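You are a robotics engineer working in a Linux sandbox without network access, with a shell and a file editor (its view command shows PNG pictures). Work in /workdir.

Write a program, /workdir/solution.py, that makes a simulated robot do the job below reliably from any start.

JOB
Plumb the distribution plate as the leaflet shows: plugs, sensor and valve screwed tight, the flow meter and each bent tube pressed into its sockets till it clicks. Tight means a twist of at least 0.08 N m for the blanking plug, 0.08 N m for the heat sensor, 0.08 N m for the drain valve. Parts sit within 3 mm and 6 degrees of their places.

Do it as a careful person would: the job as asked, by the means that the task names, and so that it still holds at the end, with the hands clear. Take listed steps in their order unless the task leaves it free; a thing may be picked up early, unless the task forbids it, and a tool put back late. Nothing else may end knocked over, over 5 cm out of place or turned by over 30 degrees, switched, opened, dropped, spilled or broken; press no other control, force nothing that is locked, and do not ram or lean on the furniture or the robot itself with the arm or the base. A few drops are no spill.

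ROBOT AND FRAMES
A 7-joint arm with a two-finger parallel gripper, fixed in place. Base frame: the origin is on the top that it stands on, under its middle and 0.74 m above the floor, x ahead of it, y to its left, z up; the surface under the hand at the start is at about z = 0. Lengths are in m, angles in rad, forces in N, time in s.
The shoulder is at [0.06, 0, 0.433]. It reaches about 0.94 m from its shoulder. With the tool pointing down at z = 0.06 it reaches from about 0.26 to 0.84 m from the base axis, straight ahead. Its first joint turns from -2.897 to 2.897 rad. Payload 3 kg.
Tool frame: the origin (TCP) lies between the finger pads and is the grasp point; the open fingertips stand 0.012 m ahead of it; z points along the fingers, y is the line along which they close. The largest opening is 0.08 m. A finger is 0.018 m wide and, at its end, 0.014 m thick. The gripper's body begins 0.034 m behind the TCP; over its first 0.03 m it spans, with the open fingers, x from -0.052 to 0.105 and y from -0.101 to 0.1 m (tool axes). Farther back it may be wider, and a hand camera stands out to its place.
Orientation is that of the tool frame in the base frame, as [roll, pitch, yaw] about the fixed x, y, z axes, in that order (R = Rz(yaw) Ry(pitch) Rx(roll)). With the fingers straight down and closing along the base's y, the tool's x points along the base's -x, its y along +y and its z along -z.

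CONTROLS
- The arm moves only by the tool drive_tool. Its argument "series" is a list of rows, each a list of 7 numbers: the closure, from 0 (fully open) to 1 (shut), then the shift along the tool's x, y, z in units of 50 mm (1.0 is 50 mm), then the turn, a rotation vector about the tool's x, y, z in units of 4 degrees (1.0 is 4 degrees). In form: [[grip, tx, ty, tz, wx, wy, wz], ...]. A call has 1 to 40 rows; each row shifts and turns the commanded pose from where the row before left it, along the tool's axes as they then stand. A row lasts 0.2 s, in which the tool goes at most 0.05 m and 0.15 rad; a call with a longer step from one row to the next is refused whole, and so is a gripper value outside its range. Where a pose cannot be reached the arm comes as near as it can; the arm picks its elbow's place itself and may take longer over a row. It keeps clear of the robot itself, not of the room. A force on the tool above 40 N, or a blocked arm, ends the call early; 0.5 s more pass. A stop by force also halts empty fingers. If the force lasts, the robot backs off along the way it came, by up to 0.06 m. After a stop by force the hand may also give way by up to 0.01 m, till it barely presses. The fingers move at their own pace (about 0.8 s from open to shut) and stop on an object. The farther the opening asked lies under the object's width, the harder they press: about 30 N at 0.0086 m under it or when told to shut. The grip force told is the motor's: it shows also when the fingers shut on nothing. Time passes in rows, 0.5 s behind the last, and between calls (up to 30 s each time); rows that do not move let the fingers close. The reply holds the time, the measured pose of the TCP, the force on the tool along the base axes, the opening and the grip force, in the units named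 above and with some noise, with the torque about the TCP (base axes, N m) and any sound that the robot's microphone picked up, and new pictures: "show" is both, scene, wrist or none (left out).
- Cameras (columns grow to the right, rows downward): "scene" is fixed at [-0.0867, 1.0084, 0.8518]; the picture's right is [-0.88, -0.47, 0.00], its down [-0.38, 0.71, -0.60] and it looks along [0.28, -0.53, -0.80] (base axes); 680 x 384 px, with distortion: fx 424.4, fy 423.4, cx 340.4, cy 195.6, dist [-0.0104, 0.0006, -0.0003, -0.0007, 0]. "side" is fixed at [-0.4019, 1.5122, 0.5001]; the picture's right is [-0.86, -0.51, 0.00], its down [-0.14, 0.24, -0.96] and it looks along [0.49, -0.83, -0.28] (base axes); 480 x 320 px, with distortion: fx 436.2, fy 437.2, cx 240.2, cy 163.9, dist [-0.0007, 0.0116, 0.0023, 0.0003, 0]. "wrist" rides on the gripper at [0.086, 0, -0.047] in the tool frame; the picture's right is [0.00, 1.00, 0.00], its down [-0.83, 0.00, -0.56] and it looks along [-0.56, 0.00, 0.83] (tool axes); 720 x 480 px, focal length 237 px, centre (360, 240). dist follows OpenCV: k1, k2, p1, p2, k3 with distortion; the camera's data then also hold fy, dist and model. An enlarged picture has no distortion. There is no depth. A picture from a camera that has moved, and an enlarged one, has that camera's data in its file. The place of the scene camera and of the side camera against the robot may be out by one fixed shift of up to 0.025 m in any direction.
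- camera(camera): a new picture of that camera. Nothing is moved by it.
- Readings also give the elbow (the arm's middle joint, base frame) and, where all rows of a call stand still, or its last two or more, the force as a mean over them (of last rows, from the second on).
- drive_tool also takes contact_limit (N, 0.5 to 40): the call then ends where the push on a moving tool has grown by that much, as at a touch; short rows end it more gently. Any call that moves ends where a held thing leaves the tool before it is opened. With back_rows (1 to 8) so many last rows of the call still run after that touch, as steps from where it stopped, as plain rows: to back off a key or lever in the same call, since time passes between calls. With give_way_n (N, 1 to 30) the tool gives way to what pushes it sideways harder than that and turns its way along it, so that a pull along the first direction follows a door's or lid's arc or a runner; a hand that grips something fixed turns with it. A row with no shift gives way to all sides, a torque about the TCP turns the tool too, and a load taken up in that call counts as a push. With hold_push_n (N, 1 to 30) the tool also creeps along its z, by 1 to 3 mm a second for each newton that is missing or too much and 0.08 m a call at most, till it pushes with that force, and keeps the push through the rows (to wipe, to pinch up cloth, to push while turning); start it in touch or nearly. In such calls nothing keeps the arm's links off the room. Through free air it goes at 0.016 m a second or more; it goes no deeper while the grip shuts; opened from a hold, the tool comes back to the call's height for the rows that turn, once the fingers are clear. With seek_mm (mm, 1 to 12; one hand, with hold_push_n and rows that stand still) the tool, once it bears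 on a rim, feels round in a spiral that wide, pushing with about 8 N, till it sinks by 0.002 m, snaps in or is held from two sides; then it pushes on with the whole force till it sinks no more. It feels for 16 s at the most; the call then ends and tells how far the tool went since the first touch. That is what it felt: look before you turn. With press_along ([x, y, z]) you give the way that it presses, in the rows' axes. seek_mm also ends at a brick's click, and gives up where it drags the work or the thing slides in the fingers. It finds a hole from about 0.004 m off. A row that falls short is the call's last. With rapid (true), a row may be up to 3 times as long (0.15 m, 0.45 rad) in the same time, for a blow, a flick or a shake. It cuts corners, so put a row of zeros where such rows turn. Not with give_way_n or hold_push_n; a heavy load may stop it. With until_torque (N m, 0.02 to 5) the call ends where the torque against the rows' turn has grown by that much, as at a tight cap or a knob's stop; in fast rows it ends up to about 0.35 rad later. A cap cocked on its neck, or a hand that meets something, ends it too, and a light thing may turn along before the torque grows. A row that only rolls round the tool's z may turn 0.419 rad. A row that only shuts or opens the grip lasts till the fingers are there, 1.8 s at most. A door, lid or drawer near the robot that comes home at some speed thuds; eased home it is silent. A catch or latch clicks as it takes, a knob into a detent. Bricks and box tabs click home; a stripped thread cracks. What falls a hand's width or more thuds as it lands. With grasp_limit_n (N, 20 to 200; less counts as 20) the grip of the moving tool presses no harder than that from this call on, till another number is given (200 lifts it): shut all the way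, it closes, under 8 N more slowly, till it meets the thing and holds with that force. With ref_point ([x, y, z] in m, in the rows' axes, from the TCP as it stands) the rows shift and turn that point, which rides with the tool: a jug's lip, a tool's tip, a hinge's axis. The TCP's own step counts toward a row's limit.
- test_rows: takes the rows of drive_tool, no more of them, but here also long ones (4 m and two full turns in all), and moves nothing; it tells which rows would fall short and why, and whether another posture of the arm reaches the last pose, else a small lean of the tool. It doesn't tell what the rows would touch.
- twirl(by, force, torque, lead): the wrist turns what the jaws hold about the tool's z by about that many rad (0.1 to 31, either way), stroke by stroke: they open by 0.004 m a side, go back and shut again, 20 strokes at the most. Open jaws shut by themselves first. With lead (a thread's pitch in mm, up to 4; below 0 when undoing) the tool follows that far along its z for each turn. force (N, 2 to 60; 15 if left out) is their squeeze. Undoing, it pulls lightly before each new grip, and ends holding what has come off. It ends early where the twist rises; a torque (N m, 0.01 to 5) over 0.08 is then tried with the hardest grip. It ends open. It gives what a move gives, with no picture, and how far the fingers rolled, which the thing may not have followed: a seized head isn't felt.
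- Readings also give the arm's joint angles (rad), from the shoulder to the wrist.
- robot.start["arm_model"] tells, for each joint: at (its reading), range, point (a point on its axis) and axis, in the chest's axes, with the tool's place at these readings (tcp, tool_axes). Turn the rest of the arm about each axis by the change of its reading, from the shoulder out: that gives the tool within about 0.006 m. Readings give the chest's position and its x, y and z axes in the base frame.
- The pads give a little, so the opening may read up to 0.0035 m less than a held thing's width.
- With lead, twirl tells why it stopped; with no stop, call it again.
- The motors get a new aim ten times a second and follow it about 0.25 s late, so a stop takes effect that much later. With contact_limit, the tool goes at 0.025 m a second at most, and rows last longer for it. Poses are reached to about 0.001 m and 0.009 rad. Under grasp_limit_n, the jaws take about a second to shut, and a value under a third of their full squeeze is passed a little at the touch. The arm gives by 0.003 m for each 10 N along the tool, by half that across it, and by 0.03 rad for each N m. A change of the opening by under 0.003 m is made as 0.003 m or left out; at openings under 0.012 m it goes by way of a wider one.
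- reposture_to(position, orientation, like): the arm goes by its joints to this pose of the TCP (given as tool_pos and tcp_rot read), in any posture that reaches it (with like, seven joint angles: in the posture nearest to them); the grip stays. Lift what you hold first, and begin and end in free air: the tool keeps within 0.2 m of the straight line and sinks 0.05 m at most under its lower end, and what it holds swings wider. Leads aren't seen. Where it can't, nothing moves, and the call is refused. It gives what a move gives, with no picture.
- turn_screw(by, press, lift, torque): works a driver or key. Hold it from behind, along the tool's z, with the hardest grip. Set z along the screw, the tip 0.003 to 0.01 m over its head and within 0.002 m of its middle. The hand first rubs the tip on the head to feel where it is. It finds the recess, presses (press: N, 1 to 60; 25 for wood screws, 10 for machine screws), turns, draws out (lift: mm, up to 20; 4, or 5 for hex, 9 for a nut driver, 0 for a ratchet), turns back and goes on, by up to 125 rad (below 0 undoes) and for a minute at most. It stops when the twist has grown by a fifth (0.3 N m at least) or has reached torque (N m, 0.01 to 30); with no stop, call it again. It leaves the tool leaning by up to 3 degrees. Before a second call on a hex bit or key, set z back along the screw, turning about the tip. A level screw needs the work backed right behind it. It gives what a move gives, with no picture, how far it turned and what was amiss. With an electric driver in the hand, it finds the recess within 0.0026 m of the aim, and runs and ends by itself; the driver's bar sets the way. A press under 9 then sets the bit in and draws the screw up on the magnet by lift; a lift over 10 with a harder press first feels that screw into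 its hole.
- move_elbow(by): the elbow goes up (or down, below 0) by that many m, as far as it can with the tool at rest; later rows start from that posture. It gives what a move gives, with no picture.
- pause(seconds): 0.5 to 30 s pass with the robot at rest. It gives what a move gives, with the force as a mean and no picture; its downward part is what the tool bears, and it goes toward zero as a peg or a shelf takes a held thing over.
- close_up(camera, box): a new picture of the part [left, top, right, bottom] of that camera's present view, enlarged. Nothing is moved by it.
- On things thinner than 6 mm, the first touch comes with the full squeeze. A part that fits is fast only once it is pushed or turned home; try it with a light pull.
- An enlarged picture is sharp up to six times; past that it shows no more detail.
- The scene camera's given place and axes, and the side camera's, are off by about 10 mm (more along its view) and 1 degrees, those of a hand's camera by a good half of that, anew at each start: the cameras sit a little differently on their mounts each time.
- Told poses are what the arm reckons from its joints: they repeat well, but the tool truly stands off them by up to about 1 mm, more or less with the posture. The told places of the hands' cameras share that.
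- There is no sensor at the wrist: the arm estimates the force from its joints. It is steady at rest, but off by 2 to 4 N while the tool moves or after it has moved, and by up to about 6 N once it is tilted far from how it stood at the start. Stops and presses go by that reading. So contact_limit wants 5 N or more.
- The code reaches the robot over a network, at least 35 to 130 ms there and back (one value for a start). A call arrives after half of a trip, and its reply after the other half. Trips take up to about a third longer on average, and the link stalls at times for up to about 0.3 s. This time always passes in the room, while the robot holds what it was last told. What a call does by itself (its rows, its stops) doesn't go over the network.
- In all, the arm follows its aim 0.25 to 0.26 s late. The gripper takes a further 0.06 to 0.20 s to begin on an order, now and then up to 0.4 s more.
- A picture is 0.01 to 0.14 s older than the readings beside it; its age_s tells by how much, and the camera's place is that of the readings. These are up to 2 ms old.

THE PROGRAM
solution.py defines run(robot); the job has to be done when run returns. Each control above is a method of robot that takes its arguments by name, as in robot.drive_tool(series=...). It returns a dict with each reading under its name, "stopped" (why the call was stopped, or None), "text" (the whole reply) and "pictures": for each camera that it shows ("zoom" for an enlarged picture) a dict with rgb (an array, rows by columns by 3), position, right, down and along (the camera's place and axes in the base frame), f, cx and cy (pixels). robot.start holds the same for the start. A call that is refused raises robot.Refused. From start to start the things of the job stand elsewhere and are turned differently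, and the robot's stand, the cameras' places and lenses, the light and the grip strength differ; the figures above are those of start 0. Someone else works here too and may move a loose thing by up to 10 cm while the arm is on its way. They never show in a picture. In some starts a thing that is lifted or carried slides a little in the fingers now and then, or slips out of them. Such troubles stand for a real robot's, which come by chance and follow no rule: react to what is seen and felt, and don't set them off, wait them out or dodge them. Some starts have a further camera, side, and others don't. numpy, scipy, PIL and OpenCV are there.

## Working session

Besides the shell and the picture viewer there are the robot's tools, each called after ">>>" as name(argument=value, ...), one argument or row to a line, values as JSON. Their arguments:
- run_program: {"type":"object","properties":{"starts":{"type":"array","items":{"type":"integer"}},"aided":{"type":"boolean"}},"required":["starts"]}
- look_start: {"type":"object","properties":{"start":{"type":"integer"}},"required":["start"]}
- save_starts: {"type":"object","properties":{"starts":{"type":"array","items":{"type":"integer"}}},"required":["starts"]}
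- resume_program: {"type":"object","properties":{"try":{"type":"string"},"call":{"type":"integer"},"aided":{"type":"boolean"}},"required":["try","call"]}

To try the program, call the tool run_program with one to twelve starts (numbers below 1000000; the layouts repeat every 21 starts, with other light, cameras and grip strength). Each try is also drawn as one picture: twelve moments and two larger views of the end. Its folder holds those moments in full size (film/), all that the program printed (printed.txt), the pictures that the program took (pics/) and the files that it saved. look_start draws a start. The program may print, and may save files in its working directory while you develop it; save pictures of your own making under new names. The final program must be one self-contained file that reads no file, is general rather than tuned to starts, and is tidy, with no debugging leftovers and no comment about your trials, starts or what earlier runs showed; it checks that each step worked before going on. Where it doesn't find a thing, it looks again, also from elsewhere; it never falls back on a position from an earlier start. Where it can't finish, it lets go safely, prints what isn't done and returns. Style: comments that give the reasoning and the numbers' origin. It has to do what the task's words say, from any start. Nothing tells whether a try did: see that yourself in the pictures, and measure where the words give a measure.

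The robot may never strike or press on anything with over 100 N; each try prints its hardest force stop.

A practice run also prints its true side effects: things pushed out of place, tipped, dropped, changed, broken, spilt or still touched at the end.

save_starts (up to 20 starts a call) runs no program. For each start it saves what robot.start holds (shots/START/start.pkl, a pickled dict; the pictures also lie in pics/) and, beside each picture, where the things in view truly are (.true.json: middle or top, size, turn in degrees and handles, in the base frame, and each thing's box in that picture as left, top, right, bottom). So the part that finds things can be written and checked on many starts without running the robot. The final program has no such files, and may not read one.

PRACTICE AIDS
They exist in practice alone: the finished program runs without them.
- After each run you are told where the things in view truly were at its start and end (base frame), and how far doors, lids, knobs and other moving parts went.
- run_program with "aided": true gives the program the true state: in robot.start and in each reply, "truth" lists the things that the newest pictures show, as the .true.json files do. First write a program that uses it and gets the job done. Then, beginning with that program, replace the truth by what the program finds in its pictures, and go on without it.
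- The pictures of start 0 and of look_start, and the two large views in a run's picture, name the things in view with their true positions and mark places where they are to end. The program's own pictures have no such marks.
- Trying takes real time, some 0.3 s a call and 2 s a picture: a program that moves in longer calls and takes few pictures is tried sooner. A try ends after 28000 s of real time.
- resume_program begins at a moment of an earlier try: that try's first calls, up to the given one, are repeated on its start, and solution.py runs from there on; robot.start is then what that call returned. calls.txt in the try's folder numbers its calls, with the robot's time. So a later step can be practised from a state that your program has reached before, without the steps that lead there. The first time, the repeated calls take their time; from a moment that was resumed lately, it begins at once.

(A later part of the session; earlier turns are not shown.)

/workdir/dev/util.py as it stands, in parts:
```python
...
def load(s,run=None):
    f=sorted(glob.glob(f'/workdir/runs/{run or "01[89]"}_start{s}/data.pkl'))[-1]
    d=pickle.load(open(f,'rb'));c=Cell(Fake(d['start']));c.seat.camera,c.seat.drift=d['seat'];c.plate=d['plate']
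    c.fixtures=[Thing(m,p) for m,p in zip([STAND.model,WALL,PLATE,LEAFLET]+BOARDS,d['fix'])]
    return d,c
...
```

```bash
cd /workdir; cat src/40_parts.py src/45_world.py src/50_find.py
```

```text
# ------------------------------------------------------------------------------------------------
# The parts. Each has its frame between its feet, z up. Sizes were fitted to close pictures.
# ------------------------------------------------------------------------------------------------

TUBE_RADIUS, BEND_RADIUS = 0.00675, 0.0169
STUB = (0.0063, 0, 0.0047)      # the thread of a screwed part
SEATED = 0.0284                 # height of a part's foot once it is home


class Kind(Model):
    """A sort of part.

    Its colour shows at the points in marks. bars are points and directions along which it has two
    parallel edges, at the distance radius on either side. holds are points, axes and widths for the
    fingers. turns are the poses that look the same, or None for a round part.
    """

    def __init__(self, name, pieces, outline, colour, marks, radius, bars, holds, turns):
        super().__init__(pieces, outline)
        self.name, self.colour, self.marks, self.radius = name, colour, np.array(marks), radius
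        self.bars, self.holds, self.turns = bars, holds, turns
        self.middle = (self.shape.low + self.shape.high) / 2
        self.skin = self.shape.skin(0.005)

    @cached_property
    def looks(self):
        """Directions all round; for each, 48 contour points with their tangents, and the contour's worth."""
        k = np.arange(160) + 0.5
        z, angle = 1 - k / 80, k * np.pi * (3 - np.sqrt(5))
        directions = np.c_[np.sqrt(1 - z * z) * np.cos(angle), np.sqrt(1 - z * z) * np.sin(angle), z]
        rows, worth = [], []
        for direction in directions:
            points, tangents, weight = self.contour(self.middle + 0.3 * direction)
            weight = balanced(weight, unit(np.cross(tangents, direction)))
            pick = np.searchsorted(np.cumsum(weight), (np.arange(48) + 0.5) / 48 * weight.sum())
            rows.append(np.r_[points[pick], tangents[pick]])
            worth.append(weight.sum())
        return directions, np.array(rows, np.float32), np.array(worth)


def fitting(name, profile, bore, colour, marks, holds):
    pieces, outline = turned([STUB] + profile)
    outline += [circle(Z * profile[-1][2], bore)] if bore else []
    bars = [bar for radius, low, high in profile if radius > 0.008
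            for bar in ((Z * (low + high) / 2, Z), (Z * (low + high) / 2, X), (Z * high, X))]
    return Kind(name, pieces, outline, colour, np.outer(marks, Z), 0.009, bars,
                [(Z * z, Z, width) for z, width in holds], None)


def feet_frame(a, b):
    """The frame, on the plate, of a part that stands in sockets a and b."""
    a, b = node(a, SEATED), node(b, SEATED)
    return frame(rot(Z * np.arctan2(*(b - a)[1::-1])), (a + b) / 2)


def tube(colour, height, *nodes):
    corners = put(inv(feet_frame(nodes[0], nodes[-1])), [node(nodes[0], SEATED)] +
                  [node(n, SEATED + height) for n in nodes] + [node(nodes[-1], SEATED)])
    pieces, outline = bent(corners, TUBE_RADIUS, BEND_RADIUS)
    marks, bars, holds = [], [], []
    for a, b in zip(corners, corners[1:]):
        along, span = unit(b - a), length(b - a)
        marks += list(spaced(a + along * 0.012, b - along * 0.012, 0.015))
        bars += [(point, along) for point in spaced(a + along * 0.015, b - along * 0.015, 0.006)]
        room = span / 2 - BEND_RADIUS - 0.004       # the pads keep to the straight part
        holds += [((a + b) / 2 + along * s, along, 2 * TUBE_RADIUS)
                  for s in np.arange(-9, 10) * 0.01 if abs(s) <= room]
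    if colour == 'silver':          # its legs mirror whatever they stand on
        marks = [mark for mark in marks if mark[2] > height - 0.001]
    return Kind(colour + ' tube', pieces, outline, colour, marks, TUBE_RADIUS, bars, holds,
                [np.eye(4)] + [frame(rot(Z * np.pi))] * (len(nodes) == 2))


def flow_meter():
    low, high, rounding = np.array([-0.036, -0.014, 0.0195]), np.array([0.036, 0.014, 0.0414]), 0.0022
    pieces = [box(low + rounding * (1 - axis), high - rounding * (1 - axis)) for axis in (X, Y, Z)]
    outline = [box_edges(low, high, rounding), circle(Z * 0.0418, 0.0125)]
    for x in -PITCH / 2, PITCH / 2:
        peg = turned([(TUBE_RADIUS, 0, low[2])], X * x)
        pieces, outline = pieces + peg[0], outline + peg[1]
    marks = [[x, 0, 0.031] for x in (-0.028, -0.022, 0.022, 0.028)]
    bars = [(np.array([x, y, z]), X) for x in np.arange(-4, 5) * 0.006 for y, z in ((0, 0.04), (0, 0.021), (0.012, 0.0305))]
    return Kind('flow meter', pieces, outline, 'black', marks, 0.0125, bars, [], [np.eye(4), frame(rot(Z * np.pi))])


PLUG = fitting('blanking plug', [(0.0091, 0.0047, 0.0157)], 0.003, 'steel', [0.008, 0.013], [(0.0102, 0.018)])
SENSOR = fitting('heat sensor', [(0.0085, 0.0047, 0.015), (0.0059, 0.015, 0.028)], 0,
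                 'blue', [0.023, 0.026], [(0.01, 0.017), (0.022, 0.012)])
VALVE = fitting('drain valve', [(0.0096, 0.0047, 0.015), (0.0103, 0.015, 0.0306), (0.0059, 0.0306, 0.0377)], 0.0038,
                'gold', [0.01, 0.02, 0.03], [(0.01, 0.019), (0.019, 0.021), (0.026, 0.021)])
METER = flow_meter()
TUBES = [('blue', 0.0403, (4, 0), (4, 2)), ('white', 0.0403, (1, 1), (2, 2)), ('red', 0.0403, (0, 3), (1, 3)),
         ('green', 0.0623, (0, 1), (3, 2)), ('gold', 0.0623, (3, 1), (5, 2)),
         ('silver', 0.0843, (2, 3), (5, 1)), ('orange', 0.0843, (0, 2), (1, 2), (1, 0))]

# The leaflet's steps in their order: a sort of part and its place on the plate.
STEPS = ([(kind, frame(p=node(port, SEATED))) for kind, port in
          [(PLUG, (0, 0)), (PLUG, (3, 0)), (PLUG, (5, 3)), (VALVE, (5, 0)), (SENSOR, (2, 0))]] +
         [(METER, feet_frame((3, 3), (4, 3)))] + [(tube(*row), feet_frame(row[2], row[-1])) for row in TUBES])
KINDS = list(dict.fromkeys(kind for kind, _ in STEPS))

# ------------------------------------------------------------------------------------------------
# What stands on the table
# ------------------------------------------------------------------------------------------------


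class Thing:
    """A model at a pose."""

    def __init__(self, model, pose):
        self.model, self.pose = model, pose


def clearance(things, points, most=0.02):
    """How far each point is from the things and from the table, up to most."""
    flat = points.reshape(-1, 3)
    gap = np.minimum(flat[:, 2], most)
    for thing in things:
        shape = thing.model.shape
        local = put(inv(thing.pose), flat)
        near = np.flatnonzero(((local > shape.low - most) & (local < shape.high + most)).all(1))
        for chunk in batches(near, 4000):
            gap[chunk] = np.minimum(gap[chunk], shape.distance(local[chunk]))
    return gap.reshape(points.shape[:-1])


def hides(things, points, eye):
    """Which points the things hide from the eye."""
    behind = np.zeros(len(points), bool)
    for thing in things if len(points) else ():
        back = inv(thing.pose)
        behind |= thing.model.shape.hides(put(back, points), put(back, eye))
    return behind


def screen(things):
    """A test for the points that the things or the hand hide from a view."""
    return lambda points, view: hides([Thing(Model(fingers(view.opening) + PALM[:1]), view.hand), *things], points, view.eye)


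def plate_model():
    pieces, outline = [box([-0.15, -0.1, 0], [0.15, 0.1, PLATE_TOP])], []
    for side in 1, -1:                  # the brackets that hold it down
        pieces += [box([side * 0.15, y - 0.012, 0], [side * 0.166, y + 0.012, 0.003]) for y in (0.07, -0.07)]
    for n in NODES:                     # the rim, and the bore at the bottom of its chamfer
        radius, top, bore, depth = (PORT_RADIUS, PORT_TOP, 0.0057, 0.001) if n in PORTS else \
            (SOCKET_RADIUS, SOCKET_TOP, 0.0071, 0.0018)
        pieces.append(rod(node(n, PLATE_TOP), node(n, top - depth), radius))
        outline += [circle(node(n, top - 0.0004), radius), circle(node(n, top - depth), bore)]
    points, normals = channel_borders()
    return Model(pieces, outline + [lines(points, np.cross(Z, normals))])


def board(size, extra=()):
    low, high = np.array(size) * [-0.5, -0.5, 0], np.array(size) * [0.5, 0.5, 1]
    edges = box_edges(low, high)
    return Model([box(low, high), *extra], [edges[edges[:, 2] > 0]])


def leaflet_model():
    """A sheet that leans back from its foot on the x axis: its edges, panel lines and the view from above."""
    face = frame(rot(X * 62 * DEG))
    along = [(-0.21, 0.21, 0), (-0.2, 0.2, 0.007), (-0.2, 0.2, 0.094), (0.083, 0.185, 0.009), (0.083, 0.185, 0.078)]
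    upward = [(x, 0, 0.15) for x in (-0.21, -0.067, 0.068, 0.21)] + [(x, 0.009, 0.078) for x in (0.083, 0.185)]
    ends = [[[a, y, 0], [b, y, 0]] for a, b, y in along] + [[[x, a, 0], [x, b, 0]] for x, a, b in upward]
    return Model([box([-0.21, 0, -0.16], [0.21, 0.302, 0], face)], [straight(*put(face, pair)) for pair in ends])


PLATE, LEAFLET = plate_model(), leaflet_model()
# The wooden racks lie square to the plate. One has a post that props up the orange tube.
BOARDS = [board([0.184, 0.22, 0.02]), board([0.19, 0.16, 0.02], [rod([0.075, 0.018, 0.02], [0.075, 0.018, 0.084], 0.005)]),
          board([0.2, 0.036, 0.01])]
# The bench ends at a wall, 0.41 m behind the plate's middle.
WALL = Model([box([-2, 0.41, 0], [2, 1, 2])])
# The slab that the robot is bolted to, its pedestal, the robot's foot and its mast, in the base frame.
STAND = Thing(Model([box([-0.25, -0.127, 0.065], [0.15, 0.217, 0.102]), rod([-0.01, 0.045, 0], [-0.01, 0.045, 0.07], 0.125),
                     rod([0.04, 0, 0.1], [0.04, 0, 0.3], 0.095), rod([-0.2, 0.16, 0.1], [-0.2, 0.16, 1], 0.07)]), np.eye(4))

# ------------------------------------------------------------------------------------------------
# Finding things in a set of views
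# ------------------------------------------------------------------------------------------------

# Hue and its spread in degrees, then the ranges of saturation and of value (the table is 1), as measured.
COLOURS = {'red': (4, 10, 0.35, 1, 0.3, 9), 'orange': (25, 5, 0.55, 1, 0.4, 9), 'gold': (46, 7, 0.52, 1, 0.45, 9),
           'green': (108, 20, 0.35, 1, 0.3, 9), 'blue': (216, 9, 0.45, 1, 0.3, 9), 'wood': (44, 13, 0.24, 0.62, 0.55, 9),
           'black': (0, 180, 0, 0.3, 0, 0.5), 'white': (0, 180, 0, 0.14, 0.8, 9),
           'silver': (0, 180, 0, 0.45, 0.65, 9), 'steel': (0, 180, 0, 0.2, 0.65, 9)}


def likeness(tones, colour):
    """How well hue, saturation and value suit a colour, from 0 to 1."""
    tones, (hue, spread, *limits) = tones * TONE, COLOURS[colour]
    off = abs((tones[..., 0] - hue + 180) % 360 - 180)
    fits = [(spread - off) / 5, (tones[..., 1] - limits[0]) / 0.15, (limits[1] - tones[..., 1]) / 0.15,
            (tones[..., 2] - limits[2]) / 0.2, (limits[3] - tones[..., 2]) / 0.2]
    return np.clip(1 + np.min(fits, 0), 0, 1)


def colour_support(views, points, colour):
    """For each row of points, the share of its sightings that show the colour."""
    total = count = 0
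    for view in views:
        uv = view.pixels(points)
        inside = view.shows(uv)
        total = total + (likeness(sample(view.tones, uv, cv2.INTER_NEAREST), colour) * inside).mean(1)
        count = count + inside.mean(1)
    return total / (count + 0.2)


def edge_support(view, poses, outline):
    """For each pose, the edge strength under its points, and the share of them within the picture.

    outline holds the points, then as many tangents; one set for each pose or one for all.
    """
    seen = (inv(view.pose) @ poses).astype(np.float32)
    points, tangents = np.split(outline @ seen[:, :3, :3].transpose(0, 2, 1), 2, axis=1)
    points = points + seen[:, None, :3, 3]
    flat = points[..., :2] / np.maximum(points[..., 2:], 0.01)
    field, inside = sample_edges(view.soft_edges, flat * view.f + view.centre.astype(np.float32))
    along = doubled(tangents[..., :2] - flat * tangents[..., 2:])
    return -(field * along).sum(2).mean(1), inside.mean(1)


CHANCE = 0.15       # the edge strength that a contour finds in clutter once it is fitted


def rough_score(kind, poses, views):
    """Edges under the contour times the colour within, over the views that show each pose."""
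    directions, contours, worth = kind.looks
    middles = poses[:, :3, :3] @ kind.middle + poses[:, :3, 3]
    total, count = np.zeros((2, len(poses)))
    for view in views:
        shown = np.flatnonzero(view.shows(view.pixels(middles), -30))
        if len(shown):
            toward = np.einsum('nij,ni->nj', poses[shown, :3, :3], view.eye - middles[shown])
            look = (toward @ directions.T).argmax(1)
            strength, share = edge_support(view, poses[shown], contours[look])
            total[shown] += (strength - CHANCE * share) * np.sqrt(worth[look] / worth.mean())
            count[shown] += share
    return (CHANCE + total / (count + 0.7)) * (0.2 + 0.8 * colour_support(views, carry(poses, kind.marks), kind.colour))


def restful(kind, poses, known):
    """From 1 for poses in which a part can rest, down to 0.5 for those that float, topple or pierce something."""
    skin = carry(poses, kind.skin)
    gap = clearance(known, skin)
    in_hole = (poses[:, 2, 2:3] > 0.98) & (kind.skin[:, 2] < 0.021) & (skin[..., 2] > 0.001)
    pierce = np.where(in_hole, 0, -gap).max(1) - 0.002
    # On every side of its weight, some point of it has to touch something.
    sides = np.array([rot(Z * k * np.pi / 6)[0] for k in range(12)])
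    out = (skin - skin.mean(1, keepdims=True)) @ sides.T - 3 * np.maximum(gap - 0.002, 0)[..., None]
    topple = -out.max(1).min(1)
    return 0.5 + 0.5 * np.exp(-(np.maximum(pierce, 0) / 0.003) ** 2 - (np.maximum(topple, 0) / 0.005) ** 2)


def find_board(model, views, plate):
    """A rack: the place where wood fills its outline and ends there."""
    xs, ys = np.arange(-0.5, 0.5, 0.002), np.arange(-0.3, 0.3, 0.002)
    half = model.shape.half[0]
    wood, count = sum(view.overhead(np.dstack([likeness(view.tones, 'wood'), np.ones(view.size[::-1], np.float32)]),
                                    plate, xs, ys, 2 * half[2]) for view in views).transpose(2, 0, 1)
    size = np.round(half[:2] * 2 / 0.002).astype(int)
    inner, outer = (cv2.boxFilter(wood / (count + 0.1), -1, tuple((size + more).tolist()), normalize=False) for more in (0, 12))
    score = inner / size.prod() - 2 * (outer - inner) / ((size + 12).prod() - size.prod())
    _, best, _, (i, j) = cv2.minMaxLoc(score)
    sigma = np.array([0.004, 0.004, 1e-4, 1e-4, 1e-4, 0.01])
    pose, found, seen = fit_outline(model, shifted(plate, plate[:3, :3] @ [xs[i], ys[j], 0]), views, screen([]), sigma, 0.003)
    if best < 0.25 or found.sum() < 0.3 * seen.sum():
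        raise Trouble('a rack does not show clearly')
    return Thing(model, pose)


def find_leaflet(views, plate):
    """The leaflet behind the plate: its level lines tell its distance and turn, its upright ones the rest."""
    def best(poses, rows):
        outline = np.r_[rows[::4, :3], rows[::4, 3:6]].astype(np.float32)
        strength, share = np.concatenate([np.sum([edge_support(view, some, outline) for view in views], 0)
                                          for some in batches(poses, 500)], 1)
        return poses[np.argsort(-strength / (share + 1))]

    level = abs(LEAFLET.outline[:, 3]) > 0.5
    rough = best(np.array([plate @ frame(rot(Z * yaw), Y * y) for y in np.arange(0.11, 0.33, 0.0015)
                           for yaw in np.arange(-20, 20.1, 0.7) * DEG]), LEAFLET.outline[level & (LEAFLET.outline[:, 0] ** 2 < 0.03)])
    pose = best(np.array([T @ frame(p=X * x) for T in rough[:20] for x in np.arange(-0.2, 0.2, 0.002)]), LEAFLET.outline)[0]
    pose, found, seen = fit_outline(LEAFLET, pose, views, screen([]), np.array([0.004, 0.004, 1e-4, 0.005, 1e-4, 0.02]))
    if found.sum() < 0.25 * seen.sum():
        raise Trouble('the leaflet does not show clearly')
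    return Thing(LEAFLET, pose)


def find_bars(views, plate, region, radii):
    """Points where the views agree on two level, parallel edges at a radius to either side.

    Gives points, directions and strengths for each radius. The views are laid over each other at one
    height after another; only what is at that height stays sharp.
    """
    res, step = 0.002, 15 * DEG
    xs, ys, zs = np.arange(*region[0], res), np.arange(*region[1], res), np.arange(0.007, 0.125, 0.004)
    ways = np.array([rot(Z * k * step)[:2, 0] for k in range(12)], np.float32)
    strength, heading = np.zeros((2, len(radii), len(zs), len(ys), len(xs)), np.uint8)
    for k, z in enumerate(zs):
        field, count = 0, 0.7
        for view in views:
            inside = cv2.erode(view.overhead(np.ones(view.size[::-1], np.float32), plate, xs, ys, z), np.ones((5, 5)))
            field = field + edge_field(view.overhead(view.smooth, plate, xs, ys, z), 3 * view.faint) * inside[..., None]
            count = count + inside
        edges = [sum(slide(edge, way * s) for s in (-2, -1, 0, 1, 2)) / 5
                 for way in ways for edge in [-field @ doubled(way) / count]]
        for n, radius in enumerate(radii):
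            pairs = np.array([np.minimum(*(slide(edge, way[::-1] * [side, -side] * radius / res) for side in (1, -1)))
                              for edge, way in zip(edges, ways)])
            if radius == PLUG.radius:       # a fitting has edges across it too
                pairs = np.minimum(pairs, 0.1 + 2 * np.roll(pairs, 6, 0))
            best = pairs.argmax(0)
            a, b, c = (np.take_along_axis(pairs, (best[None] + i) % 12, 0)[0] for i in (-1, 0, 1))
            strength[n, k] = np.clip(b * 255, 0, 255)
            heading[n, k] = np.round((best + 0.5 * (a - c) / np.minimum(a - 2 * b + c, -1e-6)) * step / DEG) % 180
    bars = {}
    for radius, volume, degrees in zip(radii, strength, heading):
        k, j, i = np.nonzero((volume == maximum_filter(volume, (3, 5, 5))) & (volume > 15))
        turn = degrees[k, j, i] * DEG
        directions = np.c_[np.cos(turn), np.sin(turn), 0 * turn] @ plate[:3, :3].T
        bars[radius] = put(plate, np.c_[xs[i], ys[j], zs[k]]), directions, volume[k, j, i] / 255
    return bars


def slide(image, by):
    return cv2.warpAffine(image, np.array([[1, 0, by[0]], [0, 1, by[1]]]), image.shape[::-1])


def spread_out(points, order, gap, most):
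    """The first of the points in the given order that are at least gap apart."""
    chosen = []
    while len(order) and len(chosen) < most:
        chosen.append(order[0])
        order = order[length(points[order] - points[order[0]]) > gap]
    return np.array(chosen, int)


def guesses(kind, points, directions, slopes):
    """All poses that lay one of the part's bars on a found one, with the part near enough to the table."""
    laid = []
    for point, along in kind.bars:
        side = Y if abs(along[2]) > 0.5 else np.cross(Z, along)
        own = inv(frame(np.c_[along, side, np.cross(along, side)], point))
        rolls = [0] if kind.turns is None and along[2] else np.arange(24) * 15 * DEG
        laid += [frame(rot(Z * flip) @ rot(Y * slope) @ rot(X * roll)) @ own
                 for flip in (0, np.pi) for slope in slopes for roll in rolls]
    laid = np.array(laid)
    depth = np.concatenate([(some[:, 2, :3] @ kind.skin.T).min(1) + some[:, 2, 3] for some in batches(laid, 2000)])
    poses = [np.zeros((0, 4, 4))]
    for point, along in zip(points, directions):
        lowest = point[2] + depth
        poses.append(frame(np.c_[along, np.cross(Z, along), Z], point) @ laid[(lowest > -0.006) & (lowest < 0.045)])
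    return np.concatenate(poses).astype(np.float32)


def climb(kind, poses, views, rounds=7):
    """Lets each pose wander to a better score, in ever smaller random steps."""
    chance = np.random.default_rng(0)
    swing_size = min(0.25, 0.005 / length(kind.shape.high - kind.middle))
    for size in np.geomspace(1, 0.3, rounds):
        steps = chance.normal(size=(len(poses), 16, 6)) * (chance.random((len(poses), 16, 6)) < 0.5)
        steps[:, 0] = 0
        turn = Rotation.from_rotvec(steps[..., 3:].reshape(-1, 3) * swing_size * size).as_matrix()
        moves = np.tile(np.eye(4), (len(turn), 1, 1))
        moves[:, :3, :3] = turn
        moves[:, :3, 3] = steps[..., :3].reshape(-1, 3) * 0.002 * size + kind.middle - turn @ kind.middle
        tries = poses[:, None] @ moves.reshape(-1, 16, 4, 4)
        scores = rough_score(kind, tries.reshape(-1, 4, 4), views).reshape(-1, 16)
        poses = tries[np.arange(len(poses)), scores.argmax(1)]
    return poses, scores.max(1)


def signature(kind, poses):
    """Numbers that are alike for poses that look alike."""
    ends = carry(poses, kind.marks[[0, -1]] if kind.turns else np.outer([0, 1], Z) * 0.02)
    return np.c_[ends.mean(1), abs(ends[:, 0] - ends[:, 1]) / 2, carry(poses, [kind.middle + Z * 0.01])[:, 0]]


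def judge(kind, pose, views, known, reach=0.0012):
    """Fits a pose to the views, and scores it by what shows of it past the known things."""
    near = [view for view in views if view.shows(view.pixels(put(pose, kind.marks))).any()]
    if not near:
        return 0.0, pose
    pose, found, seen = fit_outline(kind, pose, near, screen(known), reach * np.array([2] * 3 + [80] * 3), reach)
    whole = kind.looks[2].mean()
    edges = (found - CHANCE * seen) @ (1 / np.sqrt(seen * whole + 1e-9)) / (np.minimum(3 * seen / whole, 1).sum() + 0.3)
    colour = colour_support(near, put(pose, kind.marks)[None], kind.colour)[0]
    return (CHANCE + edges) * (0.2 + 0.8 * min(1, colour / 0.6)) * restful(kind, pose[None], known)[0], pose


def best_first(rows):
    return sorted(rows, key=lambda row: -row[0])


def find_kind(kind, count, bars, views, known, slopes=(0,)):
    """Poses for a sort of part, at places that differ, as rows of score and pose."""
    points, directions, strength = (column[clearance(known, bars[0]) > 0.003] for column in bars)
    if len(points) == 0:
        return []
    tint = colour_support(views, points[:, None] + (Z * 0.008 if kind is SENSOR else 0), kind.colour)
    seeds = spread_out(points, np.argsort(-strength * (0.1 + tint)), 0.005,
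                       (60 if kind.turns else 100 * count) // int(np.sqrt(len(slopes))))
    poses = guesses(kind, points[seeds], directions[seeds], slopes)
    if len(poses) == 0:
        return []
    scores = np.concatenate([rough_score(kind, some, views) for some in batches(poses, 2000)])
    poses = poses[np.argsort(-scores)[:6000]].astype(float)
    poses = poses[spread_out(signature(kind, poses), np.arange(len(poses)), 0.004, 400)]
    scores = rough_score(kind, poses, views) * restful(kind, poses, known)
    poses, scores = climb(kind, poses[spread_out(signature(kind, poses), np.argsort(-scores), 0.006, 60)], views)
    scores *= restful(kind, poses, known)
    found = best_first(judge(kind, poses[i], views, known)
                       for i in spread_out(signature(kind, poses), np.argsort(-scores), 0.005, 2 + 4 * count))
    # A fit may have settled on one side's edges only; a wider reach sets that right.
    found = best_first(found + [judge(kind, pose, views, known, 0.003) for _, pose in found[:2]])
    places = np.array([put(pose, kind.middle) for _, pose in found])
    return [found[i] for i in spread_out(places, np.arange(len(found)), 0.02 if kind.turns else 0.012, len(found))]
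```

```bash
cd /workdir; cat src/55_motion.py src/60_sight.py; cat dev/util.py dev/d1.py dev/exp_head.py dev/f3.py dev/f4.py dev/sub.py
```

```text
# ------------------------------------------------------------------------------------------------
# Moving through free air
# ------------------------------------------------------------------------------------------------

NO_LOAD = np.zeros((0, 3))
FINGER_SKIN = Shape(fingers(0.01)).skin(0.005)
PALM_SKIN = np.concatenate([skin[(skin[:, 2] > -0.065) == front] for front in (True, False)
                            for skin in [Shape(PALM).skin(0.01 if front else 0.02)]])


def finger_skin(opening):
    """Points on the fingers at an opening, or at each of many."""
    return FINGER_SKIN + np.multiply.outer(np.asarray(opening) / 2 - 0.005, np.sign(FINGER_SKIN[:, 1:2]) * Y)


def least_gap(things, hands, points, most=0.03):
    """For each hand pose, how near the points that ride on the hand come to anything."""
    hands = np.asarray(hands)
    return clearance(things, points @ hands[:, :3, :3].transpose(0, 2, 1) + hands[:, None, :3, 3], most).min(1)


def wrist_clear(arm, things, postures):
    """Whether wrist and forearm, which reach up to 0.1 m from their middles, touch nothing."""
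    return clearance(things, arm.joints.forward(postures)[2], 0.11).min(1) > 0.1


def room_at(arm, things, hands):
    """The joints' room at each pose of the hand; below 0 where the arm cannot be."""
    postures, room = arm.joints.solve(hands)
    return np.where(wrist_clear(arm, things, postures), room, -1)


def between(poses, gap=0.02):
    """Poses along straight moves, so close that no point of the hand jumps by much more than gap."""
    dense = [poses[0]]
    for A, B in zip(poses, poses[1:]):
        shift, turn = B[:3, 3] - A[:3, 3], rotvec(B[:3, :3] @ A[:3, :3].T)
        n = int((length(shift) + 0.12 * length(turn)) / gap) + 1
        dense += [frame(rot(turn * k / n) @ A[:3, :3], A[:3, 3] + shift * k / n) for k in range(1, n + 1)]
    return dense


def raised(T, height):
    return shifted(T, Z * max(0, height - T[2, 3]))


def travel(arm, goal, things, load=NO_LOAD):
    """Takes the hand up, over and down to the goal, by the lowest way that is clear.

    load holds the points of what is carried. A carried part stays low, so that it would not fall far;
    the empty hand stays above the tallest part, since parts may have been moved since they were seen.
    """
    points = np.r_[PALM_SKIN, finger_skin(arm.width), load]
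    hanging = max(-(points @ T[2, :3]).min() for T in (arm.pose, goal))
    lowest = hanging + (0.05 if len(load) else 0.12)
    for height in np.arange(max(lowest, min(arm.pose[2, 3], goal[2, 3])), 0.5, 0.02):
        here, there = raised(arm.pose, height), raised(goal, height)
        (final, _), room = arm.joints.solve([there, goal])
        (now,), _ = arm.joints.solve([here], arm.posture)
        if room.min() < 0:
            continue
        # Rows are the more exact way, but they let the elbow wander; a move by the joints puts it back.
        swept = np.linspace(now, final, int(abs(final - now).sum() / 0.06) + 2)
        by_joints = (least_gap(things, arm.joints.forward(swept)[0], points).min() >= 0.025 and
                     wrist_clear(arm, things, swept).all())
        if by_joints and not len(load) and go_by_joints(arm, here, there, final, goal):
            return
        path = [here, *arc(here, there)]
        if (least_gap(things, between(path), points).min() >= 0.015 and room_at(arm, things, between(path, 0.06)).min() >= 0
                and arm.reaches(path + [goal])):
            return go(arm, path + [goal])
        if by_joints and len(load) and go_by_joints(arm, here, there, final, goal):
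            return
    raise Trouble('no clear way to a pose')


def go(arm, poses, step=0.045):
    """A move that nothing is expected to stop."""
    if not arm.follow(poses, step):
        raise Trouble(f"the arm was stopped: {arm.reply['stopped']}")


def go_by_joints(arm, here, there, posture, goal):
    if here[2, 3] > arm.pose[2, 3] + 0.002:
        go(arm, [here])
    if not arm.reposture(there, posture):
        return False
    if there[2, 3] > goal[2, 3] + 0.002:
        go(arm, [goal])
    return True

# ------------------------------------------------------------------------------------------------
# Looking round
# ------------------------------------------------------------------------------------------------

# The survey: a spot in the plate's frame, the hand's spin, and the camera's distance. Each part of
# the table round the plate shows from three or more sides; the near views look into the gaps
# between the plate and the racks.
SURVEY = [(0, 0, 0, 0.34), (0, 0.02, -1.3, 0.34), (-0.16, 0.03, -1.3, 0.22), (-0.22, 0.05, -1.3, 0.34),
          (-0.25, -0.03, 0, 0.34), (-0.2, -0.08, 1.5, 0.34), (-0.16, -0.04, 1.8, 0.22), (0.02, 0.02, 1.5, 0.34),
          (0, -0.05, 2.9, 0.34), (0.12, -0.13, 2.6, 0.34), (0.25, -0.03, 3.1, 0.34), (0.4, 0.02, 2.7, 0.34),
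          (0.33, 0.1, 1.3, 0.34), (0.16, 0.14, 0, 0.34), (0.17, 0.03, -0.6, 0.22), (0.36, 0.12, -1.3, 0.34)]
REGION = (-0.42, 0.54), (-0.36, 0.32)       # where parts may lie, in the plate's frame
# Till the table has been seen: anything up to 0.11 m high, and a leaflet of any width close behind the plate.
UNSEEN = Model([box([-1, -1, 0], [1, 1, 0.11]), box([-1, 0, -0.16], [1, 0.302, 0], frame(rot(X * 62 * DEG), Y * 0.17))])


def viewpoint(target, distance, spin, slant, ahead):
    """The hand's pose that shows the target under a slant from the vertical, and at an angle ahead of the fingers."""
    x, y = target[:2] - SHOULDER
    facing = rot(Z * (np.arctan2(y, x) + spin))
    R = facing @ rot(-Y * (slant - ahead)) @ hand_down(0)
    return frame(R, target - facing @ [np.sin(slant), 0, -np.cos(slant)] * distance - R @ CAMERA[:3, 3])


class Cell:
    """The robot with what it knows of its table."""

    def __init__(self, robot):
        self.robot, self.arm = robot, Arm(robot)
        self.seat, self.plate = Seat(), None
        self.fixtures, self.loose, self.fitted = [], [], []

    def things(self, *but):
        return [thing for thing in self.fixtures + self.fitted + self.loose if thing not in but]

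    def snap(self, points, margin=8):
        """An enlarged picture from the hand's camera that holds the points."""
        whole = View({'rgb': np.zeros((*PICTURE[::-1], 0)), 'f': FOCAL, 'cx': CENTRE[0], 'cy': CENTRE[1]},
                     self.seat.place(self.arm.pose))
        uv = np.clip(whole.pixels(np.asarray(points)), 0, PICTURE)
        half = PICTURE / 2 * np.clip(((np.ptp(uv, axis=0) + 2 * margin) / PICTURE).max(), 1 / 6, 1)
        middle = np.clip((uv.min(0) + uv.max(0)) / 2, half, PICTURE - half)
        return self.snap_box(np.r_[middle - half, middle + half])

    def snap_box(self, corners):
        picture = self.robot.close_up(camera='wrist', box=np.round(corners).astype(int).tolist())['pictures']['zoom']
        return View(picture, self.seat.place(self.arm.pose), self.arm.pose, self.arm.width)

    def vantages(self, target, distance):
        """Clear poses within reach that show the target, with their spins and slants.

        Close to the robot's foot only far and slanting views are to be had, so these fill up a short list.
        """
        rows = np.array([(spin, slant * DEG, ahead * DEG) for spin in np.arange(SPIN_LOW + 0.25, SPIN_HIGH - 0.2, 0.3)
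                         for slant, ahead in ((8, 12), (20, 20), (32, 32), (40, 22), (50, 22), (45, 10))])
        points, found = np.r_[PALM_SKIN, finger_skin(self.arm.width)], []
        for more in 1, 1.3, 1.6:
            hands = np.array([viewpoint(target, distance * more, *row) for row in rows])
            good = (room_at(self.arm, self.things(), hands) > 0.1) & (least_gap(self.things(), hands, points) > 0.015)
            found.append((hands[good], rows[good, 0], rows[good, 1]))
            if good.sum() >= 12:
                break
        return [np.concatenate(column) for column in zip(*found)]

    def tour(self, stops):
        """Pictures of the table from the stops, which are given as in SURVEY."""
        views = []
        for x, y, spin, distance in stops:
            hands, spins, slants = self.vantages(put(self.plate, [x, y, 0]), distance)
            if len(hands):
                travel(self.arm, hands[np.argmin(abs(spins - spin) + 1.5 * abs(slants - 20 * DEG))], self.things())
                views.append(self.snap_box([120, 0, 600, 320]))     # the part of the picture above the fingers
        return views

    def find_plate(self):
        """The plate's rough place from the fixed camera, bettered with the hand's."""
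        picture = self.robot.camera(camera='scene')['pictures']['scene']
        pose = frame(np.c_[picture['right'], picture['down'], picture['along']], picture['position'])
        _, self.plate = search_plate(View(picture, pose))
        self.fixtures = [STAND, Thing(WALL, self.plate), Thing(UNSEEN, self.plate)]
        for view in self.tour([(0, -0.02, 0, 0.4)]):
            score, self.plate = match_plate(view, self.plate, 0.1, np.arange(-6, 7) * DEG, 0.003)
            if score > 0.35:
                return
        raise Trouble('the plate was not found')

    def survey(self):
        """Calibrates the hand's camera on the plate, and finds the racks and the leaflet. Gives the views."""
        self.find_plate()
        self.fixtures = [STAND, Thing(WALL, self.plate), Thing(UNSEEN, self.plate)]
        views = self.tour(SURVEY)
        self.seat, self.plate = calibrate(views, self.plate)
        self.fixtures = [STAND, Thing(WALL, self.plate), Thing(PLATE, self.plate), find_leaflet(views, self.plate),
                         *[find_board(model, views, self.plate) for model in BOARDS]]
        return views

    def look_round(self, part, count=3):
        """Close pictures of a part and what is near it, from sides that differ and are not hidden."""
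        kind, target = part.model, put(part.pose, part.model.middle)
        size = length(kind.shape.high - kind.middle)
        hands, spins, _ = self.vantages(target, 0.2 + size / 2)
        if not len(hands):
            raise Trouble(f'the {kind.name} cannot be looked at')
        eyes = carry(hands, CAMERA[None, :3, 3])[:, 0]
        points, others = put(part.pose, kind.skin[::len(kind.skin) // 30]), self.things(part)
        merit = np.array([1 - hides(others, points, eye).mean() for eye in eyes]) - 0.03 * abs(spins - polar(self.arm.pose)[5])
        sights, chosen = unit(target - eyes), []
        for _ in range(count):
            parted = np.min([np.minimum(length(sights - sights[i]), 0.7) for i in chosen] or [0], 0)
            chosen.append(np.argmax(merit + 1.5 * parted))
        views = []
        for i in sorted(chosen, key=lambda i: spins[i], reverse=bool(spins[chosen].mean() < polar(self.arm.pose)[5])):
            travel(self.arm, hands[i], self.things())
            views.append(self.snap(target + np.r_[np.eye(3)[:2], -np.eye(3)[:2]] * (size + 0.06)))
        return views
from lib import *
import pickle,time,glob,json,sys
np.set_printoptions(suppress=True,linewidth=200,precision=2)
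def unpack(p,seat=Seat()):
    return View({**p,'rgb':cv2.imdecode(p['rgb'],1)},seat.place(p['hand']),p['hand'],p.get('opening',0.08))
def save(name,ims,cols,sc=1):
    h=max(x.shape[0] for x in ims);w=max(x.shape[1] for x in ims);b=[]
    for x in ims:
        if x.ndim==2: x=np.dstack([x]*3)
        y=np.zeros((h,w,3),np.uint8);y[:x.shape[0],:x.shape[1]]=np.clip(x,0,255)
        b.append(y if sc==1 else cv2.resize(y,None,fx=sc,fy=sc,interpolation=cv2.INTER_AREA if sc<1 else cv2.INTER_CUBIC))
    while len(b)%cols: b.append(np.zeros_like(b[0]))
    cv2.imwrite('/workdir/pics/'+name+'.png',np.vstack([np.hstack(b[i:i+cols]) for i in range(0,len(b),cols)])[...,::-1])
def draw(view,model,T,im=None,col=(255,0,255),hidden=None,sc=1):
    im=(view.rgb.copy() if sc==1 else cv2.resize(view.rgb,None,fx=sc,fy=sc,interpolation=cv2.INTER_CUBIC)) if im is None else im
    p,t,w=model.contour(put(inv(T),view.eye))
    if hidden is not None and len(p):
        k=~hidden(put(T,p),view);p,t=p[k],t[k]
    for a,b in zip(view.pixels(put(T,p-t*.0004)),view.pixels(put(T,p+t*.0004))):
        if abs(a).max()<5000 and abs(b).max()<5000: cv2.line(im,tuple((((a+.5)*sc-.5)*16).astype(int).tolist()),tuple((((b+.5)*sc-.5)*16).astype(int).tolist()),col,1,cv2.LINE_AA,4)
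    return im
def nohide(p,v): return np.zeros(len(p),bool)
def kind_of(t):
    return [k for k in KINDS if k.name==t['name'].replace('bent ','')][0]
def true_pose(t):
    k=kind_of(t);H=[T for kk,T in STEPS if kk is k][0]
    R=rot(Z*t['yaw']*DEG)@H[:3,:3]
    return frame(R,[*t['centre'][:2],t['foot_top_z'][0]])
def crop(v,k,T,size=240,hidden=None,txt=''):
    c=v.pixels(put(T,k.middle));h=max(20,length(k.shape.high-k.middle)*1.35*v.f/put(inv(v.pose),put(T,k.middle))[2]);z=size/2/h
    M=np.array([[z,0,size/2-z*c[0]],[0,z,size/2-z*c[1]]])
    w=View(dict(rgb=cv2.warpAffine(v.rgb,M,(size,size),flags=cv2.INTER_CUBIC),f=v.f*z,cx=0,cy=0),v.pose,v.hand,v.opening);w.centre=M@[*v.centre,1]
    im=draw(w,k,T,hidden=hidden);cv2.putText(im,txt,(2,14),0,.5,(255,255,0),1);return im
def bestviews(V,k,T):
    p=put(T,k.middle)
    return sorted([v for v in V if v.shows(v.pixels(p),15)],key=lambda v:length(v.eye-p))
class Fake:
    class Refused(Exception): pass
    def __init__(s,start): s.start=start
def load(s,run=None):
    f=sorted(glob.glob(f'/workdir/runs/{run or "01[89]"}_start{s}/data.pkl'))[-1]
    d=pickle.load(open(f,'rb'));c=Cell(Fake(d['start']));c.seat.camera,c.seat.drift=d['seat'];c.plate=d['plate']
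    c.fixtures=[Thing(m,p) for m,p in zip([STAND.model,WALL,PLATE,LEAFLET]+BOARDS,d['fix'])]
    return d,c
STARTS=[s for s in range(21,42) if glob.glob(f'/workdir/runs/01[89]_start{s}/data.pkl')]
def error(k,T,truth):
    tr=[t for t in truth if kind_of(t) is k]
    def cen(T):
        H=[P for kk,P in STEPS if kk is k][0][:3,:3];s=k.skin@H.T;return put(T,((s.min(0)+s.max(0))/2)@H)
    return min((length(cen(T)-t['centre'])*1e3,abs(lean(T)/DEG-t['tilt'])) for t in tr)
def pmap(f,xs):
    import multiprocessing as mp
    cv2.setNumThreads(1)
    with mp.Pool(2) as p:
        for r in p.imap(f,xs): yield r
def pack(v):
    return dict(rgb=cv2.imencode('.png',v.rgb)[1],f=v.f,cx=v.centre[0]+.5,cy=v.centre[1]+.5,hand=v.hand,opening=v.opening)
class Spy:
    def __init__(s,r): s.r=r;s.truth={};s.Refused=r.Refused;s.start=r.start;s.see(r.start)
    def see(s,r):
        for t in r.get('truth',[]) or []:
            s.truth[(t['name'],)+tuple(np.round(t['centre'][:2],2)) if t['name']=='blanking plug' else t['name']]=t
    def __getattr__(s,n):
        def f(**k):
            r=getattr(s.r,n)(**k);s.see(r);return r
        return f
def run(robot):
    t0=time.time();robot=Spy(robot);c=Cell(robot)
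    V=c.survey();print('survey',len(V),time.time()-t0,c.arm.reply['t'])
    out=dict(pics=[pack(v) for v in V],seat=(c.seat.camera,c.seat.drift),plate=c.plate,fix=[f.pose for f in c.fixtures],close=[],start={k:v for k,v in robot.start.items() if k!='pictures'})
    truth=[t for t in robot.truth.values() if any(k.name==t['name'].replace('bent ','') for k in KINDS)]
    for t in truth:
        k=[k for k in KINDS if k.name==t['name'].replace('bent ','')][0];H=[T for kk,T in STEPS if kk is k][0]
        T=frame(rot(Z*t['yaw']*DEG)@H[:3,:3]);T[:3,3]=t['centre']-T[:3,:3]@k.middle
        c.loose.append(Thing(k,T))
    out['truth']=truth
    for t,p in zip(truth,c.loose):
        try: out['close'].append((t,[pack(v) for v in c.look_round(p)]))
        except Trouble as e: print(t['name'],e)
    out['after']=list(robot.truth.values())
    print(len(truth),time.time()-t0,c.arm.reply['t'])
    pickle.dump(out,open('data.pkl','wb'))
np.set_printoptions(suppress=True,linewidth=200,precision=2)
import pickle,time
def err6(a,T):
    return np.r_[(a.pose[:3,3]-T[:3,3]),rotvec(a.pose[:3,:3]@T[:3,:3].T)]*1e3
import os;os.environ['OMP_NUM_THREADS']=os.environ['OPENBLAS_NUM_THREADS']='1'
from util import *
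ORDER=sorted(KINDS,key=lambda k:['green','red','orange','blue','gold','black','white','silver','steel'].index(k.colour)+10*(k.turns is None))
def one(s):
    d,c=load(s);V=[unpack(p,c.seat) for p in d['pics']];t0=time.time();o=[]
    bars=find_bars(V,c.plate,REGION,sorted({k.radius for k in KINDS}));res={}
    for k in ORDER:
        n=3 if k is PLUG else 1
        R=find_kind(k,n,bars[k.radius],V,c.things())
        R=R[:n+2]
        E=[error(k,r[1],d['truth']) for r in R];res[k.name]=[(r[0],r[1],e) for r,e in zip(R,E)]
        for r,e in list(zip(R,E))[:n]:
            if e[0]<15: c.loose.append(Thing(k,r[1]))
        good=all(e[0]<6 and e[1]<12 for e in E[:n]) and R[n-1][0]>.5 and (len(R)==n or R[n][0]<.48)
        if not good: o.append(k.name.split()[k.turns is None]+' '+' '.join('%.2f'%r[0]+('(%d,%d)'%e if e[0]<30 else '') for r,e in zip(R,E)))
    pickle.dump(res,open(f'surv{s}.pkl','wb'))
    return '%d %ds | '%(s,time.time()-t0)+' | '.join(o)
for r in pmap(one,list(map(int,sys.argv[1:])) or STARTS): print(r,flush=True)
import os;os.environ['OMP_NUM_THREADS']=os.environ['OPENBLAS_NUM_THREADS']='1'
from util import *
from collections import defaultdict
names=sys.argv[1].split(',')
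def one(s):
    d,c=load(s);o=[];sv=pickle.load(open(f'surv{s}.pkl','rb'));out=[]
    others=[Thing(k,T) for k in KINDS for sc,T,e in sv[k.name][:3 if k is PLUG else 1] if e[0]<8 and e[1]<15]
    for t,ps in d['close']:
        k=kind_of(t)
        if not any(n in k.name for n in names): continue
        W=[unpack(p,c.seat) for p in ps];V=[w.halved() for w in W];t0=time.time()
        x,y,_=put(inv(c.plate),t['centre']);r=length(k.shape.high-k.middle)+.03
        known=c.fixtures+[p for p in others if p.model is not k or length(put(p.pose,k.middle)-t['centre'])>.015]
        R=find_kind(k,1,find_bars(V,c.plate,((x-r,x+r),(y-r,y+r)),[k.radius])[k.radius],V,known,np.arange(-2,3)*15*DEG)
        if R and os.environ.get('FINE'): R=[judge(k,R[0][1],W,known)]
        e=error(k,R[0][1],[t]) if R else (99,0);out.append((s,k.name,R[0][0] if R else 0,e,time.time()-t0,t['tilt'],R[0][1] if R else None,t))
    return out
A=[r for o in pmap(one,list(map(int,sys.argv[2:])) or STARTS) for r in o]
pickle.dump(A,open('close_'+sys.argv[1][:8]+'.pkl','wb'))
for k in KINDS:
    R=[r for r in A if r[1]==k.name]
    if R: print('%-14s'%k.name,'t %.1f'%np.mean([r[4] for r in R]),'score',np.percentile([r[2] for r in R],[0,20,50]),'err',np.percentile([r[3][0] for r in R],[50,80]),'z',np.percentile([r[6][2,3]*1e3-r[7]['foot_top_z'][0]*1e3 for r in R if r[5]==0],[20,50,80]),'|',*['%d:%.2f(%d,%d;%d)'%(r[0],r[2],*r[3],r[5]) for r in R if r[2]<.5 or r[3][0]>(5 if "tube" in k.name else 3) or r[3][1]>6])
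def sub(f,a,b):
    f='/workdir/'+f;s=open(f).read();assert a in s,(f,a);open(f,'w').write(s.replace(a,b))
def cut(f,a,b,new):
    f='/workdir/'+f;s=open(f).read();i=s.index(a);j=s.index(b,i) if b else len(s);open(f,'w').write(s[:i]+new+s[j:])
```

View /workdir/start0/pics/000_scene.png

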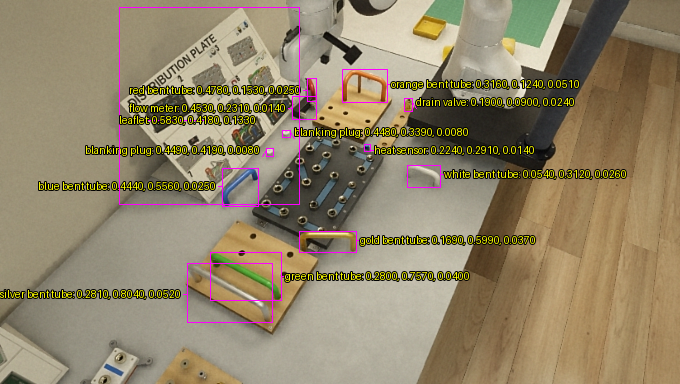

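```bash
cd /workdir; cat dev/e5.py dev/e2.py; ls runs | tail -30; cat runs/016_start6/calls.txt | cut -c1-200 | tail -25; cd dev; python3 -c "
from util import *
d,c=load(27);print(d['truth'][0]);print(d['start'].keys());print(d['start']['text'])"
```

```text
def run(robot):
    a=Arm(robot)
    def inhand(name,box=[360-180,160,360+180,400]):
        out.append((name,pack(snap(robot,a,box),a)))
    def tr(name):
        r=robot.camera(camera='wrist')
        print('   truth',[(t['centre'],t['yaw'],t['tilt'],t['foot_top_z']) for t in r['truth'] if t['name']==name])
    def across(p,ang,spin=0):
        # tool x along ang
        b=np.arctan2(p[1],p[0]-.06)+spin
        return frame(hand_down(b+wrap(2*(ang-b))/2),p)
    def mid(A,B,z): return put(plate,(node(A,z)+node(B,z))/2)
    def ang(A,B): d=put(plate,node(A))-put(plate,node(B)); return np.arctan2(d[1],d[0])
    for name,xy,yaw,z0,gz,A,B,op in (('flow meter',(.439,.130),166*DEG,0.001,.040,(3,3),(4,3),.05),('red bent tube',(.31,.25),0,.004,.042,(0,3),(1,3),.035),('green bent tube',(.2805,.757),0,.004,.064,(0,1),(3,2),.035),('silver bent tube',(.281,.804),0,.004,.086,(2,3),(5,1),.035)):
        a.grip(op)
        G=across([*xy,z0+gz],yaw)
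        a.follow([shifted(a.aim,Z*max(0,0.25-a.aim[2,3]))])
        a.reposture(shifted(G,Z*0.17))
        a.follow([shifted(G,Z*0.03)],rest=2)
        a.follow([G],step=0.01,rest=2); say(a,'down')
        a.grip(0); say(a,'shut')
        a.follow([shifted(G,Z*0.03)],step=0.01,rest=2); say(a,'out')
        a.follow([shifted(G,Z*0.15)],rest=2); say(a,'up'); inhand('up')
        P=across(mid(A,B,SOCKET_TOP)+Z*(gz+0.004),ang(A,B))
        a.reposture(shifted(P,Z*0.1))
        a.follow([shifted(P,Z*0.02)],step=0.02);a.follow([P],step=0.005,rest=3); say(a,'over'); print(err6(a,P)); inhand('over');tr(name)
        for k in range(18):
            a.follow([shifted(P,-Z*0.002*(k+1))],rest=2); print('  ',k,a.pose[:3,3]*1e3,a.force,a.reply['stopped'],[l for l in a.reply['text'].split('\n') if 'click' in l or 'sound' in l or 'heard' in l])
            if a.force[2]>28 or a.reply['stopped']: break
        print(a.reply.keys())
        inhand('touch'); tr(name)
        a.follow([shifted(a.pose,Z*0.002)],rest=2); say(a,'pull')
        a.follow([shifted(a.aim,Z*0.002)],rest=2); say(a,'pull')
        a.grip(op); inhand('open');tr(name)
        a.follow([shifted(a.aim,Z*0.1)])
    pickle.dump(dict(out=out,mount=mount,plate=plate),open('data.pkl','wb'))
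SURVEY=[((0.0,0.0),0),((0.0,0.02),-1.3),((-0.22,0.05),-1.3),((-0.25,-0.03),0),((-0.2,-0.08),1.5),((0.02,0.02),1.5),((0.0,-0.05),2.9),((0.12,-0.13),2.6),((0.25,-0.03),3.1),((0.40,0.02),2.7),((0.33,0.1),1.3),((0.16,0.14),0),((0.36,0.12),-1.3)]
def viewpoint(target,distance,spin,slant,ahead=20*DEG):
    x,y=target[:2]-SHOULDER
    heading=np.arctan2(y,x)+spin
    sight=rot(Z*heading)@np.array([np.sin(slant),0,-np.cos(slant)])
    R=rot(Z*heading)@rot(-Y*(slant-ahead))@hand_down(0)
    return frame(R,target-sight*distance-R@CAMERA[:3,3])
def snap(robot,a,box):
    r=robot.close_up(camera='wrist',box=[int(b) for b in box]);p=r['pictures']['zoom']
    return p
def pack(p,a):
    q=dict(p);q['rgb']=cv2.imencode('.png',p['rgb'])[1];q['hand']=a.pose;q['opening']=a.width;q['joints']=a.reply['joint angles'];return q
def run(robot):
    t0=time.time()
    a=Arm(robot)
    sc,plate=search_plate(View(robot.start['pictures']['scene']))
    a.follow([shifted(a.aim,Z*max(0,0.33-a.aim[2,3]))])
    def choose(c,spins,opts):
        L=[(spin,sl,d) for spin in spins for sl,d in opts]
        Ts=[viewpoint(c,d,spin,sl*DEG) for spin,sl,d in L]
        q,room=a.joints.solve(Ts)
        for T,r,l in zip(Ts,room,L):
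            cam=put(inv(plate),put(T,[[0.115,0,-0.05],[0,.1,-.03],[0,-.1,-.03],[0,0,0]]))
            if (cam[:,1]>0.17+0.53*cam[:,2]).any() or r<0.1: continue
            if a.reposture(T): return l
            print('refused',l,c)
    choose(plate[:3,3],(0,),[(20,.4)])
    sc,plate=match_plate(View(snap(robot,a,[120,0,600,320])),plate,0.1,np.arange(-6,7)*DEG,0.003)
    pics=[];miss=[]
    for k,(xy,spin) in enumerate(SURVEY):
        l=choose(put(plate,[*xy,0]),(spin,spin+0.4,spin+0.8),((20,.34),(30,.36),(10,.34),(40,.4)))
        if l!=(spin,20,.34): miss.append((k,l))
        if l: pics.append(pack(snap(robot,a,[120,0,600,320]),a))
    V=[View({**p,'rgb':cv2.imdecode(p['rgb'],1)}) for p in pics]
    mount,plate=calibrate(V,plate)
    print(miss,'mount',np.r_[mount[:3,3],rotvec(mount[:3,:3])]*1e3,'plate',plate[:3,3]*1e3,round(np.degrees(np.arctan2(plate[1,0],plate[0,0])),2),'max q3',max(abs(p['joints'][2]) for p in pics))
    close=[]
    th=[t for t in robot.start['truth'] if t['name']!='leaflet']
    for spins in ((0,-0.7,0.7,3.1,2.4),(1.5,-1.4,2.2,3.5)):
      for t in sorted(th,key=lambda t:put(inv(plate),t['centre'])[0]):
        if put(inv(plate),t['centre'])[0]<-0.18 and t['name']!='silver bent tube': continue
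        c=np.array(t['centre'])
        if not choose(c,spins,((20,.26),(35,.3),(45,.35))): print('no view',t['name'],c);continue
        q=put(inv(a.pose@CAMERA@mount),c);uv=q[:2]/q[2]*FOCAL+CENTRE
        h=max(40,int((max(t['size'])*0.55+0.015)/q[2]*FOCAL))
        close.append((t,pack(snap(robot,a,[uv[0]-1.5*h,max(0,uv[1]-h),uv[0]+1.5*h,max(0,uv[1]-h)+2*h]),a)))
    pickle.dump(dict(pics=pics,close=close,mount=mount,plate=plate,truth=robot.start['truth']),open('data.pkl','wb'))
    print('real',round(time.time()-t0))
012_start6
012_start8
013_start1
014_start1
015_start1
016_start0
016_start6
017_start6
018_start21
018_start22
018_start23
018_start24
018_start25
018_start26
018_start27
018_start28
018_start29
018_start30
018_start31
019_start29
019_start32
019_start33
019_start34
019_start35
019_start36
019_start37
019_start38
019_start39
019_start40
019_start41
94 139.7 s reposture_to
95 139.9 s close_up
96 143.2 s reposture_to
97 143.3 s close_up
98 146.7 s reposture_to
99 146.8 s close_up
100 149.2 s reposture_to
101 149.3 s close_up
102 151.9 s reposture_to
103 152.1 s close_up
104 154.7 s reposture_to
105 154.8 s close_up
106 155.3 s test_rows
107 160.4 s drive_tool
108 160.5 s close_up
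109 164.4 s reposture_to
110 164.6 s close_up
111 168.9 s reposture_to
112 169.0 s close_up
113 172.9 s reposture_to
114 173.1 s close_up
115 175.3 s reposture_to
116 175.4 s close_up
117 178.6 s reposture_to
118 178.7 s close_up
{'name': 'blanking plug', 'centre': [0.232, 0.189, 0.008], 'size': [0.019, 0.019, 0.016], 'yaw': 73.0, 'tilt': 0, 'foot_top_z': [0.0, 0.016]}
dict_keys(['stopped', 'text', 't', 'tool_pos', 'tcp_rot', 'ft_force', 'ft_torque', 'grip_width', 'gripper_force', 'joint angles', 'elbow', 'chest position', 'chest axes', 'truth', 'arm_model'])
t: 0.0
tool_pos: [0.372, 0.311, 0.2855]
tcp_rot: [-3.142, 0.0, -3.141]
ft_force: [0.0, 0.0, 0.0]
ft_torque: [0.0, 0.0, 0.0]
grip_width: 0.08
gripper_force: 0.0
joint angles: [0.749, -0.072, 0.035, 2.583, 0.005, 0.63, 0.778]
elbow: [0.102, 0.0429, 0.7541]
chest position: [0.0001, 0.0001, 0.4329]
chest axes: [[1.0, 0.0, 0.0], [0.0, 1.0, 0.0], [0.0, 0.0, 1.0]]
```

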